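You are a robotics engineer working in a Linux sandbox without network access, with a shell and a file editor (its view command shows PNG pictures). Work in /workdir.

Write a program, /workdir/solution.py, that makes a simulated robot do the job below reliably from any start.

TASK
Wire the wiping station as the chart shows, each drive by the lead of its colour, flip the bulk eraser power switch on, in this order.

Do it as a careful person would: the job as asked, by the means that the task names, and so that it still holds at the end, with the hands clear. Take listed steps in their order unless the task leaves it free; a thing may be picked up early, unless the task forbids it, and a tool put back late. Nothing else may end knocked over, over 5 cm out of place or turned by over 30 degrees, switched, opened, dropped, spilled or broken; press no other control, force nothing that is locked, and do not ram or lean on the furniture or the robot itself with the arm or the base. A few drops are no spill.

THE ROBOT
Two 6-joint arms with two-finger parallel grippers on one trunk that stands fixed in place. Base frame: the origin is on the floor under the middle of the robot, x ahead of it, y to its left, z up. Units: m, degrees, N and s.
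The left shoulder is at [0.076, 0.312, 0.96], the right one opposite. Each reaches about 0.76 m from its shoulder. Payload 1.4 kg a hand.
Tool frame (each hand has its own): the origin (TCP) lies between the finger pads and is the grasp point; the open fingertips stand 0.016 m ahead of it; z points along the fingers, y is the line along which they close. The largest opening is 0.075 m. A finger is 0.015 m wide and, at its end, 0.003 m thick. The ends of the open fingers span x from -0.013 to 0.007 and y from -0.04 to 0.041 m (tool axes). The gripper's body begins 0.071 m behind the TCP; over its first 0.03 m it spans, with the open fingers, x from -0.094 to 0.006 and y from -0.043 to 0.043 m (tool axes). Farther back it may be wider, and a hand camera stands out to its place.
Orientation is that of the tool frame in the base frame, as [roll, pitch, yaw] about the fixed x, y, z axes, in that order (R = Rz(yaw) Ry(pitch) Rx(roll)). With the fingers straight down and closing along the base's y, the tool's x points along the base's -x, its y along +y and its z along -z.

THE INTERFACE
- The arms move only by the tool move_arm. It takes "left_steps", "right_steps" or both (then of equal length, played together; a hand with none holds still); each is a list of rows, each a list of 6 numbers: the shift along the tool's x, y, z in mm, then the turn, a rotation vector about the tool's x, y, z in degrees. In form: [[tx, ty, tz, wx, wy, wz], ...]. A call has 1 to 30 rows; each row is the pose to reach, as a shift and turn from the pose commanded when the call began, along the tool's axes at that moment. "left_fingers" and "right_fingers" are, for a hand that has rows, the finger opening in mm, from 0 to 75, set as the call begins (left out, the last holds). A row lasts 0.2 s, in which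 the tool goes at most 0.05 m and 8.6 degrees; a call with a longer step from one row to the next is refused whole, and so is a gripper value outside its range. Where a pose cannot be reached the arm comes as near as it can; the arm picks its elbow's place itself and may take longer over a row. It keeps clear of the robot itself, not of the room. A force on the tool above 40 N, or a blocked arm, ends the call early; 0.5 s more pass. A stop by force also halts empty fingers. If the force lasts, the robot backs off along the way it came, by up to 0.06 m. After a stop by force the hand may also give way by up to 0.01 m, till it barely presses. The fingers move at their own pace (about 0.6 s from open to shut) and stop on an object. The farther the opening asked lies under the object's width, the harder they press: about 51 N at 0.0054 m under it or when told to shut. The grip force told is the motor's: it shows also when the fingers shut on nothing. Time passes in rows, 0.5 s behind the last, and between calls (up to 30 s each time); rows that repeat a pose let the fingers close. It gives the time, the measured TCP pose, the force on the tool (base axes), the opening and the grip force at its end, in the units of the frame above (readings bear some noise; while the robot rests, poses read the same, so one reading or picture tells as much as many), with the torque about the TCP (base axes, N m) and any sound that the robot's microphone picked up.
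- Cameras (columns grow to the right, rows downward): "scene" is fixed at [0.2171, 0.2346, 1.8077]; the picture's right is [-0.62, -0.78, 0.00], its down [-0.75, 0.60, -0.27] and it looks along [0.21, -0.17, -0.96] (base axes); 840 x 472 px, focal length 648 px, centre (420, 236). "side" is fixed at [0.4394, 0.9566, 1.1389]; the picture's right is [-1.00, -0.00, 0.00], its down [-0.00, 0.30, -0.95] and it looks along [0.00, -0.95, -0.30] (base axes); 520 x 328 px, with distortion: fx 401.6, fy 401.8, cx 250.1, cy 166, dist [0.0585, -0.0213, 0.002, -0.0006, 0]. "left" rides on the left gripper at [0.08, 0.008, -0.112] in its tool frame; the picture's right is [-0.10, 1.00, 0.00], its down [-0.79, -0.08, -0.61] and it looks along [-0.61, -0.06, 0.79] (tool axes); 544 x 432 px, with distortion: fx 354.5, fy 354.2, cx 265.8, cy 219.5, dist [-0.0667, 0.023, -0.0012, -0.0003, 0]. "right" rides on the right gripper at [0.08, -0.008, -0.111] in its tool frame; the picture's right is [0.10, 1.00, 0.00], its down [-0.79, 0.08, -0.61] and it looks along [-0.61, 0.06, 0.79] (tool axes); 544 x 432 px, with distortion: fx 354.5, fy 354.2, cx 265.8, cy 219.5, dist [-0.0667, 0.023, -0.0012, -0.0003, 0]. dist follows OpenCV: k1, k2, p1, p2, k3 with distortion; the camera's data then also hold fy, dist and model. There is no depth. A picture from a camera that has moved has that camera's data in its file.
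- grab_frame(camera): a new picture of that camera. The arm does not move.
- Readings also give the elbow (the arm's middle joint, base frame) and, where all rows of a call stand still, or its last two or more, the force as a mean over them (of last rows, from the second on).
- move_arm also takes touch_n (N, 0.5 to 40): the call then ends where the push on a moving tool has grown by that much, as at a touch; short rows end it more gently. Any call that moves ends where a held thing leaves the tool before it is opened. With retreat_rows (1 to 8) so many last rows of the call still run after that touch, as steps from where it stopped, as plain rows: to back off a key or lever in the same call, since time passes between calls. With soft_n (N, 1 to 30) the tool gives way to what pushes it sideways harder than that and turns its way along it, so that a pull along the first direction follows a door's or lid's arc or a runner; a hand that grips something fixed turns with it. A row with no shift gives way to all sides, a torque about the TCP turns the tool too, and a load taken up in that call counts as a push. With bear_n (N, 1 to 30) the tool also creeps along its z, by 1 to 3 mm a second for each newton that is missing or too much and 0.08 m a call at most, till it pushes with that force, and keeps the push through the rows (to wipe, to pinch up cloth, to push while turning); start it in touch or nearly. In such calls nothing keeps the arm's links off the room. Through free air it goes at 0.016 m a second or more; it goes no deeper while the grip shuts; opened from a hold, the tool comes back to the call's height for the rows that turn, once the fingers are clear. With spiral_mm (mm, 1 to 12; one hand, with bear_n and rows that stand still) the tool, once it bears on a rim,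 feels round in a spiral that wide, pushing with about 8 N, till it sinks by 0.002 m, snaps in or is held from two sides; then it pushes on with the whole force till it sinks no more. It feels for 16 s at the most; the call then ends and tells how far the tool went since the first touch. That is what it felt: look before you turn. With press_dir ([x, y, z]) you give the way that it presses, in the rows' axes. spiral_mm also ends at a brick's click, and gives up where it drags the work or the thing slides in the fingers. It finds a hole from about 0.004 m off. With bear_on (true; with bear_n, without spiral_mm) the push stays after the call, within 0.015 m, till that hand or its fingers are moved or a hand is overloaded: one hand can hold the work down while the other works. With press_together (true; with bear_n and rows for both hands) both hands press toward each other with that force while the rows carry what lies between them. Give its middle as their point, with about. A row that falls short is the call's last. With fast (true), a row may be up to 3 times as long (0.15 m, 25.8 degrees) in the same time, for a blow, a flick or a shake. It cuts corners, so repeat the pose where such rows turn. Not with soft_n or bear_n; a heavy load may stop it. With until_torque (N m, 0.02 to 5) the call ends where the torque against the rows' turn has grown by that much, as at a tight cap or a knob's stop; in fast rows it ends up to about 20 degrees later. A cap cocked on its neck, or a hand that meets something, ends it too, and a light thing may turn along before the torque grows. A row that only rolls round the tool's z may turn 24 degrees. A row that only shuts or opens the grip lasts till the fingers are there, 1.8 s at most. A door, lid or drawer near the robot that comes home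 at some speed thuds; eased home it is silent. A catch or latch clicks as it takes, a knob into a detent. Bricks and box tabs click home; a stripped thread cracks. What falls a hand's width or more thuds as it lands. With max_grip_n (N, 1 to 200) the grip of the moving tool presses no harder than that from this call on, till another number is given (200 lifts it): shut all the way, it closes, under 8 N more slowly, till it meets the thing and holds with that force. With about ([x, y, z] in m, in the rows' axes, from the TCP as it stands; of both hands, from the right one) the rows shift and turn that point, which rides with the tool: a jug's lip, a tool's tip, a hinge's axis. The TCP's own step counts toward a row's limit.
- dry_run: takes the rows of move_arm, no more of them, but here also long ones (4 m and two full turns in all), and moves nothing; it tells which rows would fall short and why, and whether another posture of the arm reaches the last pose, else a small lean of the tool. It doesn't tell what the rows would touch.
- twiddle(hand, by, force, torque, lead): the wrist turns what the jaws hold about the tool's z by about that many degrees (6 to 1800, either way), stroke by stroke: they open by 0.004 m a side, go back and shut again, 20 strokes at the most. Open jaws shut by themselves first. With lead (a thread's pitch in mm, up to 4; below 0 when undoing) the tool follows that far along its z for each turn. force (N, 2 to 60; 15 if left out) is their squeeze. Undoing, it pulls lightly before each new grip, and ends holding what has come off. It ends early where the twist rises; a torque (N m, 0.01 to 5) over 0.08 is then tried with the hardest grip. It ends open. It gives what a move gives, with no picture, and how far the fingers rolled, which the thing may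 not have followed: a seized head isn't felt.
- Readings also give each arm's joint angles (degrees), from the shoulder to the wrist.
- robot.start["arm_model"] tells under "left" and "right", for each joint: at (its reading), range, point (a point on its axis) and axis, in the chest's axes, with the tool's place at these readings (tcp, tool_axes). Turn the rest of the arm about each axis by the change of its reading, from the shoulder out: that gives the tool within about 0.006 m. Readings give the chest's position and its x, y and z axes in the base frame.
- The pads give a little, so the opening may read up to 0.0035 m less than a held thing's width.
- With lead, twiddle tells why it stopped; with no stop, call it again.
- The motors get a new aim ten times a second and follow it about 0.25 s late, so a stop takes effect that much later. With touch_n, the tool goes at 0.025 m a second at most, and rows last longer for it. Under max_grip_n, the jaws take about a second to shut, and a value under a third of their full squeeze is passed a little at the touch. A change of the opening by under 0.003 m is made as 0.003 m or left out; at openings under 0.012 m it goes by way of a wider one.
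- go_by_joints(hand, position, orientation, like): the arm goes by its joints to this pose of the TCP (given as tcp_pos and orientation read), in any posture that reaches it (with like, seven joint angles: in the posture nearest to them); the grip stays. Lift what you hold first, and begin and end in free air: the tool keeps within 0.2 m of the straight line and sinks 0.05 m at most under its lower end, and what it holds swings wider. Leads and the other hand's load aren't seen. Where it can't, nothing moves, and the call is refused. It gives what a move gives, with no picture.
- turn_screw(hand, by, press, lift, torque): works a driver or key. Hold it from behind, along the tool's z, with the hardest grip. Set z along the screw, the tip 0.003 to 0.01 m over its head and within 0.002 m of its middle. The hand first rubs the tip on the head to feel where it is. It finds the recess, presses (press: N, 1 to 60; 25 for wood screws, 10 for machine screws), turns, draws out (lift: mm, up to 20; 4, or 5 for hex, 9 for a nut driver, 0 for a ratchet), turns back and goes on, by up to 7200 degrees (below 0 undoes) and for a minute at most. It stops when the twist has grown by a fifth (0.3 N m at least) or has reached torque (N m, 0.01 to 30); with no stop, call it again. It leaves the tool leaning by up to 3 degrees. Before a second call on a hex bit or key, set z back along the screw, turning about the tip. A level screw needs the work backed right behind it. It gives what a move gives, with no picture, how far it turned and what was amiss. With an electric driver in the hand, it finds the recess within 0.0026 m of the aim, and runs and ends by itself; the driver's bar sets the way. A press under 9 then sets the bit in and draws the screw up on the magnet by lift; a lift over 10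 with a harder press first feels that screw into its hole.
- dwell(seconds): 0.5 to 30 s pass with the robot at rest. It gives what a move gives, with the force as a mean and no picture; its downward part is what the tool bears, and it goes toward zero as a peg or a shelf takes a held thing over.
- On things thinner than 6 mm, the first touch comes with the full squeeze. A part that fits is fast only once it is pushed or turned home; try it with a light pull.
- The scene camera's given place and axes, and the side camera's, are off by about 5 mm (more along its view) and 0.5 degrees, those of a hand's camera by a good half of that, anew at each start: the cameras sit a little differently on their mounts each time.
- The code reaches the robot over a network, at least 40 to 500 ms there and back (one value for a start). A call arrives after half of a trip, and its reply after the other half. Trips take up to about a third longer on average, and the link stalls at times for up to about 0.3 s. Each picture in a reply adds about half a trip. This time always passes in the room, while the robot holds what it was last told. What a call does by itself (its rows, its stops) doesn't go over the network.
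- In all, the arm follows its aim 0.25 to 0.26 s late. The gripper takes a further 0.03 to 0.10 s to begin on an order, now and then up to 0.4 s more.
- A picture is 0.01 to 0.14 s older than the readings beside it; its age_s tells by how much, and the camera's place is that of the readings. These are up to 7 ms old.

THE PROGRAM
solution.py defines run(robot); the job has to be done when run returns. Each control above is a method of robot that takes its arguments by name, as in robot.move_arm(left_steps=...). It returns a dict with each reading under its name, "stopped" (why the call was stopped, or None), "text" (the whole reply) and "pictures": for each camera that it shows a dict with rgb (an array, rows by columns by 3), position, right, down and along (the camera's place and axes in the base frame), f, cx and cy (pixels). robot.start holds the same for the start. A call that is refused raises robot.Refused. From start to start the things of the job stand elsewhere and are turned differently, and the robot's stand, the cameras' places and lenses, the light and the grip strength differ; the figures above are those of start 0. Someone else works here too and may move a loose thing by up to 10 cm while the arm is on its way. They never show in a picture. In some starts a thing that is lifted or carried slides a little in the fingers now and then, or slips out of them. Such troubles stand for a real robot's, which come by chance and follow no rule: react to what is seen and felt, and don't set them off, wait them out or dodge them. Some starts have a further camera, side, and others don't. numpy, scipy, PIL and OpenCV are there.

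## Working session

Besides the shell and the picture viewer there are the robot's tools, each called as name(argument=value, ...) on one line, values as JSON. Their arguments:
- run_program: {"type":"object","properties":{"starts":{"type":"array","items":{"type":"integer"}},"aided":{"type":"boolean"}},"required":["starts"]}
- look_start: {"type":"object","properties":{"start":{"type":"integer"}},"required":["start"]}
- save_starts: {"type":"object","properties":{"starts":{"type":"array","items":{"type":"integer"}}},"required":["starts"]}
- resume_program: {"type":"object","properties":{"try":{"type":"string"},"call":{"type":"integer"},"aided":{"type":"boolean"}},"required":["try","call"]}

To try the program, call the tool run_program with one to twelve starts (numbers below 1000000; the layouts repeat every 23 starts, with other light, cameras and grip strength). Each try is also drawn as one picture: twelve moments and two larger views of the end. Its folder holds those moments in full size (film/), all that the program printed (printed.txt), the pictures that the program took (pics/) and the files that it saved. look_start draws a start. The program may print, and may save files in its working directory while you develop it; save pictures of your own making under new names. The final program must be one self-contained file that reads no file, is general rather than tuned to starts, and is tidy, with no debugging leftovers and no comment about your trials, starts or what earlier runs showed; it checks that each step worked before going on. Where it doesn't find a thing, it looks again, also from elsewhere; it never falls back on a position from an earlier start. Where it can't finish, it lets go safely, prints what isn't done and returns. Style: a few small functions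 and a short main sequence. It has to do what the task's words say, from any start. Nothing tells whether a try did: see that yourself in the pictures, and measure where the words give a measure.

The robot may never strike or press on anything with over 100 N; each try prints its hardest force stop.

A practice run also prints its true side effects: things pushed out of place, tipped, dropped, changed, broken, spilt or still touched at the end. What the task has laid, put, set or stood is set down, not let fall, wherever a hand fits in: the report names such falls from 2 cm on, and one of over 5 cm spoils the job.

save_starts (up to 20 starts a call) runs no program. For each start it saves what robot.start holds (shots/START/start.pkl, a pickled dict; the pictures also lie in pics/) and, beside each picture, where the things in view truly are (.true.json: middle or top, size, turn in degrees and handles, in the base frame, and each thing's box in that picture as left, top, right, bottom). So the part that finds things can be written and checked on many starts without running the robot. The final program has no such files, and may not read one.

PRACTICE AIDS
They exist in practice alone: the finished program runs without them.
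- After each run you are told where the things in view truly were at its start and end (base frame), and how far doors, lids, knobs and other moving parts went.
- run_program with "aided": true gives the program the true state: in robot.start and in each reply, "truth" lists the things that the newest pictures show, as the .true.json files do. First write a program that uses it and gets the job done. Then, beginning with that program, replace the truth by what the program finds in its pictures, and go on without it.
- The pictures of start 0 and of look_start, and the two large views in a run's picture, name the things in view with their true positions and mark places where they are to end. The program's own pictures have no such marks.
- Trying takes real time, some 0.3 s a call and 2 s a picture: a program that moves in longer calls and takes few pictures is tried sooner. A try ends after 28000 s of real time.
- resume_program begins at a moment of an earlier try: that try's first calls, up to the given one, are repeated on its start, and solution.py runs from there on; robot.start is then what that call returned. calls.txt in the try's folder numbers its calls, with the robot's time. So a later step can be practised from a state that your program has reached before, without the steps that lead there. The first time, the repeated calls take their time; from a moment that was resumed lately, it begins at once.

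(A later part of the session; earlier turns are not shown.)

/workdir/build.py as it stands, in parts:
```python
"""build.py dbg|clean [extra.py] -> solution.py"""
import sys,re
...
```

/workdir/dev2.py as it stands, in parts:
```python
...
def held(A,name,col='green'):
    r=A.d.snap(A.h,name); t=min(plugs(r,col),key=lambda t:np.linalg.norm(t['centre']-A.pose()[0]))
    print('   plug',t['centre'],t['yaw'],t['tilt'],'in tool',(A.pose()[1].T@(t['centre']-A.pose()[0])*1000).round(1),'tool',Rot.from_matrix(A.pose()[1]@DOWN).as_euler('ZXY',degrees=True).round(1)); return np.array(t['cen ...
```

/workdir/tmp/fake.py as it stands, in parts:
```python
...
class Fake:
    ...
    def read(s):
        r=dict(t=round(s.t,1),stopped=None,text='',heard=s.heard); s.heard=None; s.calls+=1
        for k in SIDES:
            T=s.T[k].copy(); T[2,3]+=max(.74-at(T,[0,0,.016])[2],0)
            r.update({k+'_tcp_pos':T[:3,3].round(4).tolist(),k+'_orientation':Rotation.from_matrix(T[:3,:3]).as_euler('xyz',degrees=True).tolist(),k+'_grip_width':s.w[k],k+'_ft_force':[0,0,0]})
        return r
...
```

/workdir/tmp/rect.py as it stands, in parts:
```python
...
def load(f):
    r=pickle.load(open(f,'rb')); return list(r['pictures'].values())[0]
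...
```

```bash
cd /workdir && ls head.txt tmp/fake.py tmp/n4.py tmp/job_021.py; grep -c "def comb" job.py; grep -c "CAP" devx.py; cat > assemble.py <<'EOF'
"""assemble.py dbg|clean [extra.py] -> solution.py"""
import sys,re
HEAD='"""Wires the wiping station as its chart shows, then flips the eraser\'s power switch on."""\n'
mode=sys.argv[1]; head=[]; body=[]
for m in ('core','vis','station','leads','plug','chart','job'):
    L=[]
    for l in open(m+'.py').read().split('\n'):
        if re.match(r'from (core|vis|station|leads|plug|chart) import',l): continue
        if re.match(r'(from|import) ',l): head.append(l); continue
        if l.endswith('#D') and mode=='clean': continue
        L.append(l)
    body.append('\n'.join(L).strip('\n'))
std=sorted(l for l in set(head) if re.search('collections|contextlib|itertools',l)); third=sorted(set(head)-set(std),key=lambda l:(l[0]=='f',l))
out=HEAD+'\n'.join(std)+'\n\n'+'\n'.join(third)+'\n\n'+'\n\n\n'.join(body)+'\n'
if mode!='clean': out+='\n'+open('devx.py').read()
for f in sys.argv[2:]: out+='\n'+open(f).read()
open('solution.py','w').write(out); print(len(out.split('\n')),'lines')
EOF
python3 assemble.py dbg && python3 tmp/fake.py 4 2>&1 | tail -2 && python3 - <<'EOF'
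import sys,glob,pickle,cv2,numpy as np
p=pickle.load(open(glob.glob('/workdir/runs/021_start4/p04*held.pkl')[0],'rb'))['pictures']; p=list(p.values())[0]
e=cv2.imencode('.jpg',p['rgb'],[cv2.IMWRITE_JPEG_QUALITY,97,cv2.IMWRITE_JPEG_SAMPLING_FACTOR,cv2.IMWRITE_JPEG_SAMPLING_FACTOR_444])[1]; print(e.shape,abs(cv2.imdecode(e,1)*1.-p['rgb']).mean())
EOF
```

```text
tmp/fake.py
1
3
1216 lines
Not done: all leads are wired, but the switch is still off.
t 601.8000000000001 calls 306 pics 175
(117857,) 0.8130148760893247
ls: cannot access 'head.txt': No such file or directory
ls: cannot access 'tmp/n4.py': No such file or directory
ls: cannot access 'tmp/job_021.py': No such file or directory
```

run_program(starts=[0,1,2,7,8,9,10,13], aided=true)

```text
start 0: the program ran to its end; ended at 232 s after 176 calls; force stops 0; side effects: wiping green lead is still touched; picture: runs/023_start0/film.png
truly, at the start (base frame, m): red drive lead middle [0.563, 0.369, 0.743]; red drive plug middle [0.567, 0.264, 0.745], turned -164.0 degrees; red drive plug middle [0.615, 0.277, 0.745], turned -164.0 degrees; yellow drive lead middle [0.392, 0.395, 0.743]; yellow drive plug middle [0.383, 0.289, 0.745], turned -172.0 degrees; yellow drive plug middle [0.432, 0.297, 0.745], turned -172.0 degrees; green drive lead middle [0.453, 0.286, 0.743]; green drive plug middle [0.382, 0.205, 0.745], turned -178.0 degrees; green drive plug middle [0.432, 0.206, 0.745], turned -178.0 degrees; blue drive lead middle [0.476, -0.345, 0.743]; blue drive plug middle [0.451, -0.242, 0.745], turned 0.0 degrees; blue drive plug middle [0.501, -0.242, 0.745], turned 0.0 degrees; white drive lead middle [0.407, -0.271, 0.743]; white drive plug middle [0.374, -0.17, 0.745], turned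 4.0 degrees; white drive plug middle [0.424, -0.167, 0.745], turned 4.0 degrees; orange drive lead middle [0.477, -0.259, 0.747]
truly, at the end (base frame, m): red drive lead middle [0.563, 0.369, 0.743]; red drive plug middle [0.567, 0.264, 0.745], turned -164.0 degrees; red drive plug middle [0.615, 0.277, 0.745], turned -164.0 degrees; yellow drive lead middle [0.567, 0.083, 0.863]; yellow drive plug middle [0.588, 0.116, 0.857], turned 89.0 degrees; yellow drive plug middle [0.493, 0.142, 0.781], turned 84.0 degrees; green drive lead middle [0.394, 0.021, 1.038]; green drive plug middle [0.375, 0.036, 1.074], turned 147.0 degrees; green drive plug middle [0.394, 0.023, 0.872], turned 129.0 degrees; blue drive lead middle [0.476, -0.345, 0.743]; blue drive plug middle [0.451, -0.242, 0.745], turned 0.0 degrees; blue drive plug middle [0.501, -0.242, 0.745], turned 0.0 degrees; white drive lead middle [0.407, -0.271, 0.743]; white drive plug middle [0.374, -0.17, 0.745], turned 4.0 degrees; white drive plug middle [0.424, -0.167, 0.745], turned 4.0 degrees; orange drive lead middle [0.477, -0.259, 0.747]

start 1: the program ran to its end; ended at 230 s after 192 calls; force stops 0; side effects: none; picture: runs/023_start1/film.png
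truly, at the start (base frame, m): red drive lead middle [0.468, 0.415, 0.744]; red drive plug middle [0.456, 0.31, 0.745], turned -172.0 degrees; red drive plug middle [0.506, 0.317, 0.745], turned -173.0 degrees; yellow drive lead middle [0.385, 0.336, 0.743]; yellow drive plug middle [0.36, 0.233, 0.745], turned 180.0 degrees; yellow drive plug middle [0.41, 0.233, 0.745], turned 180.0 degrees; green drive lead middle [0.501, 0.346, 0.743]; green drive plug middle [0.475, 0.244, 0.745], turned 179.0 degrees; green drive plug middle [0.525, 0.244, 0.745], turned 179.0 degrees; blue drive lead middle [0.606, -0.21, 0.744]; blue drive plug middle [0.615, -0.104, 0.745], turned -17.0 degrees; blue drive plug middle [0.662, -0.122, 0.745], turned -19.0 degrees; white drive lead middle [0.415, -0.297, 0.743]; white drive plug middle [0.377, -0.199, 0.745], turned 7.0 degrees; white drive plug middle [0.427, -0.192, 0.745], turned 7.0 degrees; orange drive lead middle [0.551, -0.244, 0.743]
truly, at the end (base frame, m): red drive lead middle [0.467, 0.416, 0.744]; red drive plug middle [0.461, 0.313, 0.745], turned -162.0 degrees; red drive plug middle [0.506, 0.317, 0.745], turned -173.0 degrees; yellow drive lead middle [0.385, 0.336, 0.743]; yellow drive plug middle [0.36, 0.233, 0.745], turned 180.0 degrees; yellow drive plug middle [0.41, 0.233, 0.745], turned 180.0 degrees; green drive lead middle [0.501, 0.346, 0.743]; green drive plug middle [0.475, 0.244, 0.745], turned 179.0 degrees; green drive plug middle [0.525, 0.244, 0.745], turned 179.0 degrees; blue drive lead middle [0.606, -0.21, 0.744]; blue drive plug middle [0.615, -0.104, 0.745], turned -17.0 degrees; blue drive plug middle [0.662, -0.122, 0.745], turned -19.0 degrees; white drive lead middle [0.508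, 0.348, 0.754]; white drive plug middle [0.445, 0.344, 0.751], turned -24.0 degrees; white drive plug middle [0.46, 0.278, 0.755], turned 33.0 degrees; orange drive lead middle [0.551, -0.244, 0.743]

start 2: the program ran to its end; ended at 234 s after 158 calls; force stops 0; side effects: wiping yellow lead a is still touched; wiping yellow lead b is still touched; wiping yellow lead is still touched; picture: runs/023_start2/film.png
truly, at the start (base frame, m): red drive lead middle [0.711, 0.342, 0.743]; red drive plug middle [0.643, 0.261, 0.745], turned 154.0 degrees; red drive plug middle [0.688, 0.239, 0.745], turned 154.0 degrees; yellow drive lead middle [0.331, 0.212, 0.742]; yellow drive plug middle [0.351, 0.109, 0.745], turned -155.0 degrees; yellow drive plug middle [0.396, 0.129, 0.745], turned -155.0 degrees; green drive lead middle [0.464, 0.334, 0.743]; green drive plug middle [0.488, 0.231, 0.745], turned -153.0 degrees; green drive plug middle [0.533, 0.254, 0.745], turned -153.0 degrees; blue drive lead middle [0.483, -0.321, 0.744]; blue drive plug middle [0.457, -0.218, 0.745], turned 1.0 degrees; blue drive plug middle [0.507, -0.218, 0.745], turned 0.0 degrees; white drive lead middle [0.367, -0.188, 0.743]; white drive plug middle [0.337, -0.087, 0.745], turned 2.0 degrees; white drive plug middle [0.387, -0.085, 0.745], turned 2.0 degrees; orange drive lead middle [0.462, -0.248, 0.743]
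truly, at the end (base frame, m): red drive lead middle [0.711, 0.342, 0.743]; red drive plug middle [0.643, 0.261, 0.745], turned 154.0 degrees; red drive plug middle [0.688, 0.239, 0.745], turned 154.0 degrees; yellow drive lead middle [0.564, 0.064, 0.985]; yellow drive plug middle [0.5, -0.062, 1.008], turned -57.0 degrees; yellow drive plug middle [0.592, 0.12, 0.866], turned -99.0 degrees; green drive lead middle [0.464, 0.334, 0.743]; green drive plug middle [0.488, 0.231, 0.745], turned -153.0 degrees; green drive plug middle [0.533, 0.254, 0.745], turned -153.0 degrees; blue drive lead middle [0.483, -0.321, 0.744]; blue drive plug middle [0.457, -0.218, 0.745], turned 1.0 degrees; blue drive plug middle [0.507, -0.218, 0.745], turned 0.0 degrees; white drive lead middle [0.367, -0.188, 0.743]; white drive plug middle [0.337, -0.087, 0.745], turned 2.0 degrees; white drive plug middle [0.387, -0.085, 0.745], turned 2.0 degrees; orange drive lead middle [0.462, -0.248, 0.743]

start 7: the program ran to its end; ended at 232 s after 169 calls; force stops 0; side effects: wiping white lead b is still touched; picture: runs/023_start7/film.png
truly, at the start (base frame, m): red drive lead middle [0.629, 0.344, 0.743]; red drive plug middle [0.574, 0.253, 0.745], turned 163.0 degrees; red drive plug middle [0.622, 0.238, 0.745], turned 163.0 degrees; yellow drive lead middle [0.354, 0.38, 0.743]; yellow drive plug middle [0.365, 0.275, 0.745], turned -160.0 degrees; yellow drive plug middle [0.412, 0.292, 0.745], turned -160.0 degrees; green drive lead middle [0.473, 0.394, 0.743]; green drive plug middle [0.453, 0.29, 0.745], turned -177.0 degrees; green drive plug middle [0.503, 0.292, 0.745], turned -177.0 degrees; blue drive lead middle [0.56, -0.248, 0.743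]; blue drive plug middle [0.579, -0.144, 0.745], turned -24.0 degrees; blue drive plug middle [0.624, -0.165, 0.745], turned -25.0 degrees; white drive lead middle [0.386, -0.269, 0.743]; white drive plug middle [0.358, -0.168, 0.745], turned 1.0 degrees; white drive plug middle [0.408, -0.166, 0.745], turned 1.0 degrees; orange drive lead middle [0.517, -0.284, 0.744]
truly, at the end (base frame, m): red drive lead middle [0.629, 0.344, 0.743]; red drive plug middle [0.574, 0.253, 0.745], turned 163.0 degrees; red drive plug middle [0.622, 0.238, 0.745], turned 163.0 degrees; yellow drive lead middle [0.354, 0.38, 0.743]; yellow drive plug middle [0.365, 0.275, 0.745], turned -160.0 degrees; yellow drive plug middle [0.412, 0.292, 0.745], turned -160.0 degrees; green drive lead middle [0.473, 0.394, 0.743]; green drive plug middle [0.453, 0.29, 0.745], turned -177.0 degrees; green drive plug middle [0.503, 0.292, 0.745], turned -177.0 degrees; blue drive lead middle [0.56, -0.248, 0.743]; blue drive plug middle [0.579, -0.144, 0.745], turned -24.0 degrees; blue drive plug middle [0.624, -0.165, 0.745], turned -25.0 degrees; white drive lead middle [0.409, 0.029, 1.042]; white drive plug middle [0.406, 0.013, 0.858], turned 153.0 degrees; white drive plug middle [0.393, 0.065, 1.159], turned 20.0 degrees; orange drive lead middle [0.517, -0.284, 0.744]

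start 8: the program ran to its end; ended at 231 s after 168 calls; force stops 2, the hardest at 40 N; side effects: wiping yellow lead b is still touched; wiping yellow lead is still touched; picture: runs/023_start8/film.png
truly, at the start (base frame, m): red drive lead middle [0.612, 0.388, 0.743]; red drive plug middle [0.59, 0.284, 0.745], turned -178.0 degrees; red drive plug middle [0.64, 0.286, 0.745], turned -178.0 degrees; yellow drive lead middle [0.372, 0.386, 0.743]; yellow drive plug middle [0.391, 0.283, 0.745], turned -156.0 degrees; yellow drive plug middle [0.436, 0.303, 0.745], turned -156.0 degrees; green drive lead middle [0.485, 0.353, 0.743]; green drive plug middle [0.49, 0.247, 0.745], turned -164.0 degrees; green drive plug middle [0.538, 0.261, 0.745], turned -164.0 degrees; blue drive lead middle [0.637, -0.307, 0.743]; blue drive plug middle [0.579, -0.219, 0.745], turned 19.0 degrees; blue drive plug middle [0.626, -0.202, 0.745], turned 19.0 degrees; white drive lead middle [0.408, -0.256, 0.744]; white drive plug middle [0.379, -0.155, 0.745], turned 7.0 degrees; white drive plug middle [0.415, -0.153, 0.745], turned 8.0 degrees; orange drive lead middle [0.466, -0.243, 0.744]
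truly, at the end (base frame, m): red drive lead middle [0.612, 0.388, 0.743]; red drive plug middle [0.59, 0.284, 0.745], turned -178.0 degrees; red drive plug middle [0.64, 0.286, 0.745], turned -178.0 degrees; yellow drive lead middle [0.414, 0.002, 1.175]; yellow drive plug middle [0.407, 0.0, 1.026], turned 77.0 degrees; yellow drive plug middle [0.395, -0.023, 1.146], turned 157.0 degrees; green drive lead middle [0.485, 0.353, 0.743]; green drive plug middle [0.49, 0.247, 0.745], turned -164.0 degrees; green drive plug middle [0.538, 0.261, 0.745], turned -164.0 degrees; blue drive lead middle [0.637, -0.307, 0.743]; blue drive plug middle [0.579, -0.219, 0.745], turned 19.0 degrees; blue drive plug middle [0.626, -0.202, 0.745], turned 19.0 degrees; white drive lead middle [0.408, -0.256, 0.744]; white drive plug middle [0.379, -0.155, 0.745], turned 7.0 degrees; white drive plug middle [0.415, -0.153, 0.745], turned 8.0 degrees; orange drive lead middle [0.466, -0.243, 0.744]

start 9: the program ran to its end; ended at 232 s after 157 calls; force stops 0; side effects: wiping blue lead a is still touched; wiping blue lead is still touched; picture: runs/023_start9/film.png
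truly, at the start (base frame, m): red drive lead middle [0.594, 0.37, 0.743]; red drive plug middle [0.573, 0.267, 0.745], turned -178.0 degrees; red drive plug middle [0.623, 0.269, 0.745], turned -178.0 degrees; yellow drive lead middle [0.38, 0.331, 0.743]; yellow drive plug middle [0.381, 0.225, 0.745], turned -166.0 degrees; yellow drive plug middle [0.43, 0.237, 0.745], turned -166.0 degrees; green drive lead middle [0.51, 0.383, 0.743]; green drive plug middle [0.476, 0.283, 0.745], turned 174.0 degrees; green drive plug middle [0.525, 0.278, 0.745], turned 174.0 degrees; blue drive lead middle [0.599, -0.249, 0.743]; blue drive plug middle [0.612, -0.145, 0.745], turned -21.0 degrees; blue drive plug middle [0.659, -0.162, 0.745], turned -21.0 degrees; white drive lead middle [0.371, -0.237, 0.743]; white drive plug middle [0.348, -0.134, 0.745], turned -1.0 degrees; white drive plug middle [0.398, -0.135, 0.745], turned -1.0 degrees; orange drive lead middle [0.485, -0.278, 0.743]
truly, at the end (base frame, m): red drive lead middle [0.594, 0.37, 0.743]; red drive plug middle [0.573, 0.267, 0.745], turned -178.0 degrees; red drive plug middle [0.623, 0.269, 0.745], turned -178.0 degrees; yellow drive lead middle [0.38, 0.331, 0.743]; yellow drive plug middle [0.381, 0.225, 0.745], turned -166.0 degrees; yellow drive plug middle [0.43, 0.237, 0.745], turned -166.0 degrees; green drive lead middle [0.51, 0.383, 0.743]; green drive plug middle [0.476, 0.283, 0.745], turned 174.0 degrees; green drive plug middle [0.525, 0.278, 0.745], turned 174.0 degrees; blue drive lead middle [0.536, 0.037, 0.848]; blue drive plug middle [0.466, 0.132, 0.79], turned 94.0 degrees; blue drive plug middle [0.592, 0.037, 0.857], turned 94.0 degrees; white drive lead middle [0.371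, -0.237, 0.743]; white drive plug middle [0.348, -0.134, 0.745], turned -1.0 degrees; white drive plug middle [0.398, -0.135, 0.745], turned -1.0 degrees; orange drive lead middle [0.575, 0.032, 0.85]

start 10: the program ran to its end; ended at 232 s after 150 calls; force stops 0; side effects: wiping yellow lead is still touched; picture: runs/023_start10/film.png
truly, at the start (base frame, m): red drive lead middle [0.604, 0.366, 0.743]; red drive plug middle [0.582, 0.263, 0.745], turned -179.0 degrees; red drive plug middle [0.631, 0.264, 0.745], turned -179.0 degrees; yellow drive lead middle [0.349, 0.296, 0.743]; yellow drive plug middle [0.34, 0.191, 0.745], turned -172.0 degrees; yellow drive plug middle [0.389, 0.199, 0.745], turned -172.0 degrees; green drive lead middle [0.403, 0.382, 0.743]; green drive plug middle [0.4, 0.277, 0.745], turned -168.0 degrees; green drive plug middle [0.449, 0.287, 0.745], turned -168.0 degrees; blue drive lead middle [0.613, -0.275, 0.743]; blue drive plug middle [0.619, -0.17, 0.745], turned -17.0 degrees; blue drive plug middle [0.667, -0.185, 0.745], turned -17.0 degrees; white drive lead middle [0.352, -0.228, 0.743]; white drive plug middle [0.366, -0.124, 0.745], turned -22.0 degrees; white drive plug middle [0.412, -0.142, 0.745], turned -22.0 degrees; orange drive lead middle [0.539, -0.232, 0.743]
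truly, at the end (base frame, m): red drive lead middle [0.604, 0.366, 0.743]; red drive plug middle [0.582, 0.263, 0.745], turned -179.0 degrees; red drive plug middle [0.631, 0.264, 0.745], turned -179.0 degrees; yellow drive lead middle [0.387, 0.032, 1.042]; yellow drive plug middle [0.391, 0.029, 0.898], turned -49.0 degrees; yellow drive plug middle [0.351, 0.074, 1.004], turned -47.0 degrees; green drive lead middle [0.565, 0.036, 0.872]; green drive plug middle [0.469, 0.03, 0.781], turned -89.0 degrees; green drive plug middle [0.571, 0.09, 0.857], turned -88.0 degrees; blue drive lead middle [0.613, -0.275, 0.743]; blue drive plug middle [0.619, -0.17, 0.745], turned -17.0 degrees; blue drive plug middle [0.667, -0.185, 0.745], turned -17.0 degrees; white drive lead middle [0.352, -0.228, 0.743]; white drive plug middle [0.366, -0.124, 0.745], turned -22.0 degrees; white drive plug middle [0.412, -0.142, 0.745], turned -22.0 degrees; orange drive lead middle [0.539, -0.232, 0.743]

start 13: the program ran to its end; ended at 233 s after 200 calls; force stops 0; side effects: wiping white lead is still touched; picture: runs/023_start13/film.png
truly, at the start (base frame, m): red drive lead middle [0.577, 0.35, 0.743]; red drive plug middle [0.565, 0.245, 0.745], turned -173.0 degrees; red drive plug middle [0.614, 0.251, 0.745], turned -173.0 degrees; yellow drive lead middle [0.403, 0.363, 0.743]; yellow drive plug middle [0.36, 0.267, 0.745], turned 170.0 degrees; yellow drive plug middle [0.409, 0.258, 0.745], turned 170.0 degrees; green drive lead middle [0.49, 0.392, 0.743]; green drive plug middle [0.47, 0.289, 0.745], turned -177.0 degrees; green drive plug middle [0.52, 0.291, 0.745], turned -177.0 degrees; blue drive lead middle [0.48, -0.346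, 0.744]; blue drive plug middle [0.448, -0.245, 0.745], turned 5.0 degrees; blue drive plug middle [0.497, -0.242, 0.746], turned 3.0 degrees; white drive lead middle [0.356, -0.211, 0.743]; white drive plug middle [0.372, -0.107, 0.745], turned -23.0 degrees; white drive plug middle [0.418, -0.127, 0.745], turned -23.0 degrees; orange drive lead middle [0.499, -0.248, 0.743]
truly, at the end (base frame, m): red drive lead middle [0.577, 0.35, 0.743]; red drive plug middle [0.565, 0.245, 0.745], turned -173.0 degrees; red drive plug middle [0.614, 0.251, 0.745], turned -173.0 degrees; yellow drive lead middle [0.402, 0.362, 0.743]; yellow drive plug middle [0.36, 0.267, 0.745], turned 170.0 degrees; yellow drive plug middle [0.408, 0.256, 0.745], turned 171.0 degrees; green drive lead middle [0.49, 0.392, 0.743]; green drive plug middle [0.47, 0.289, 0.745], turned -177.0 degrees; green drive plug middle [0.521, 0.291, 0.745], turned -177.0 degrees; blue drive lead middle [0.518, 0.329, 0.754]; blue drive plug middle [0.429, 0.276, 0.752], turned -46.0 degrees; blue drive plug middle [0.491, 0.3, 0.75], turned 72.0 degrees; white drive lead middle [0.395, -0.001, 1.024]; white drive plug middle [0.405, -0.027, 0.899], turned -139.0 degrees; white drive plug middle [0.364, -0.032, 0.96], turned -140.0 degrees; orange drive lead middle [0.499, -0.248, 0.743]
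```

```bash
cd /workdir; ls; ls runs
```

```text
__pycache__
assemble.py
chart.py
core.py
dev.py
dev2.py
dev3.py
devx.py
dv.py
job.py
kin.py
leads.py
pics
plug.py
runs
shots
solution.py
start0
station.py
tmp
vis.py
017_start0
017_start1
017_start10
017_start11
017_start2
017_start3
017_start4
017_start5
017_start6
017_start7
017_start8
017_start9
019_start0
019_start1
019_start2
019_start3
019_start4
019_start5
019_start6
019_start7
020_start0
020_start1
020_start2
020_start3
020_start4
020_start5
020_start6
020_start7
021_start0
021_start1
021_start2
021_start3
021_start4
021_start5
021_start6
021_start7
022_start0
022_start1
022_start10
022_start11
022_start12
022_start13
022_start14
022_start15
022_start2
022_start7
022_start8
022_start9
023_start0
023_start1
023_start10
023_start13
023_start2
023_start7
023_start8
023_start9
```

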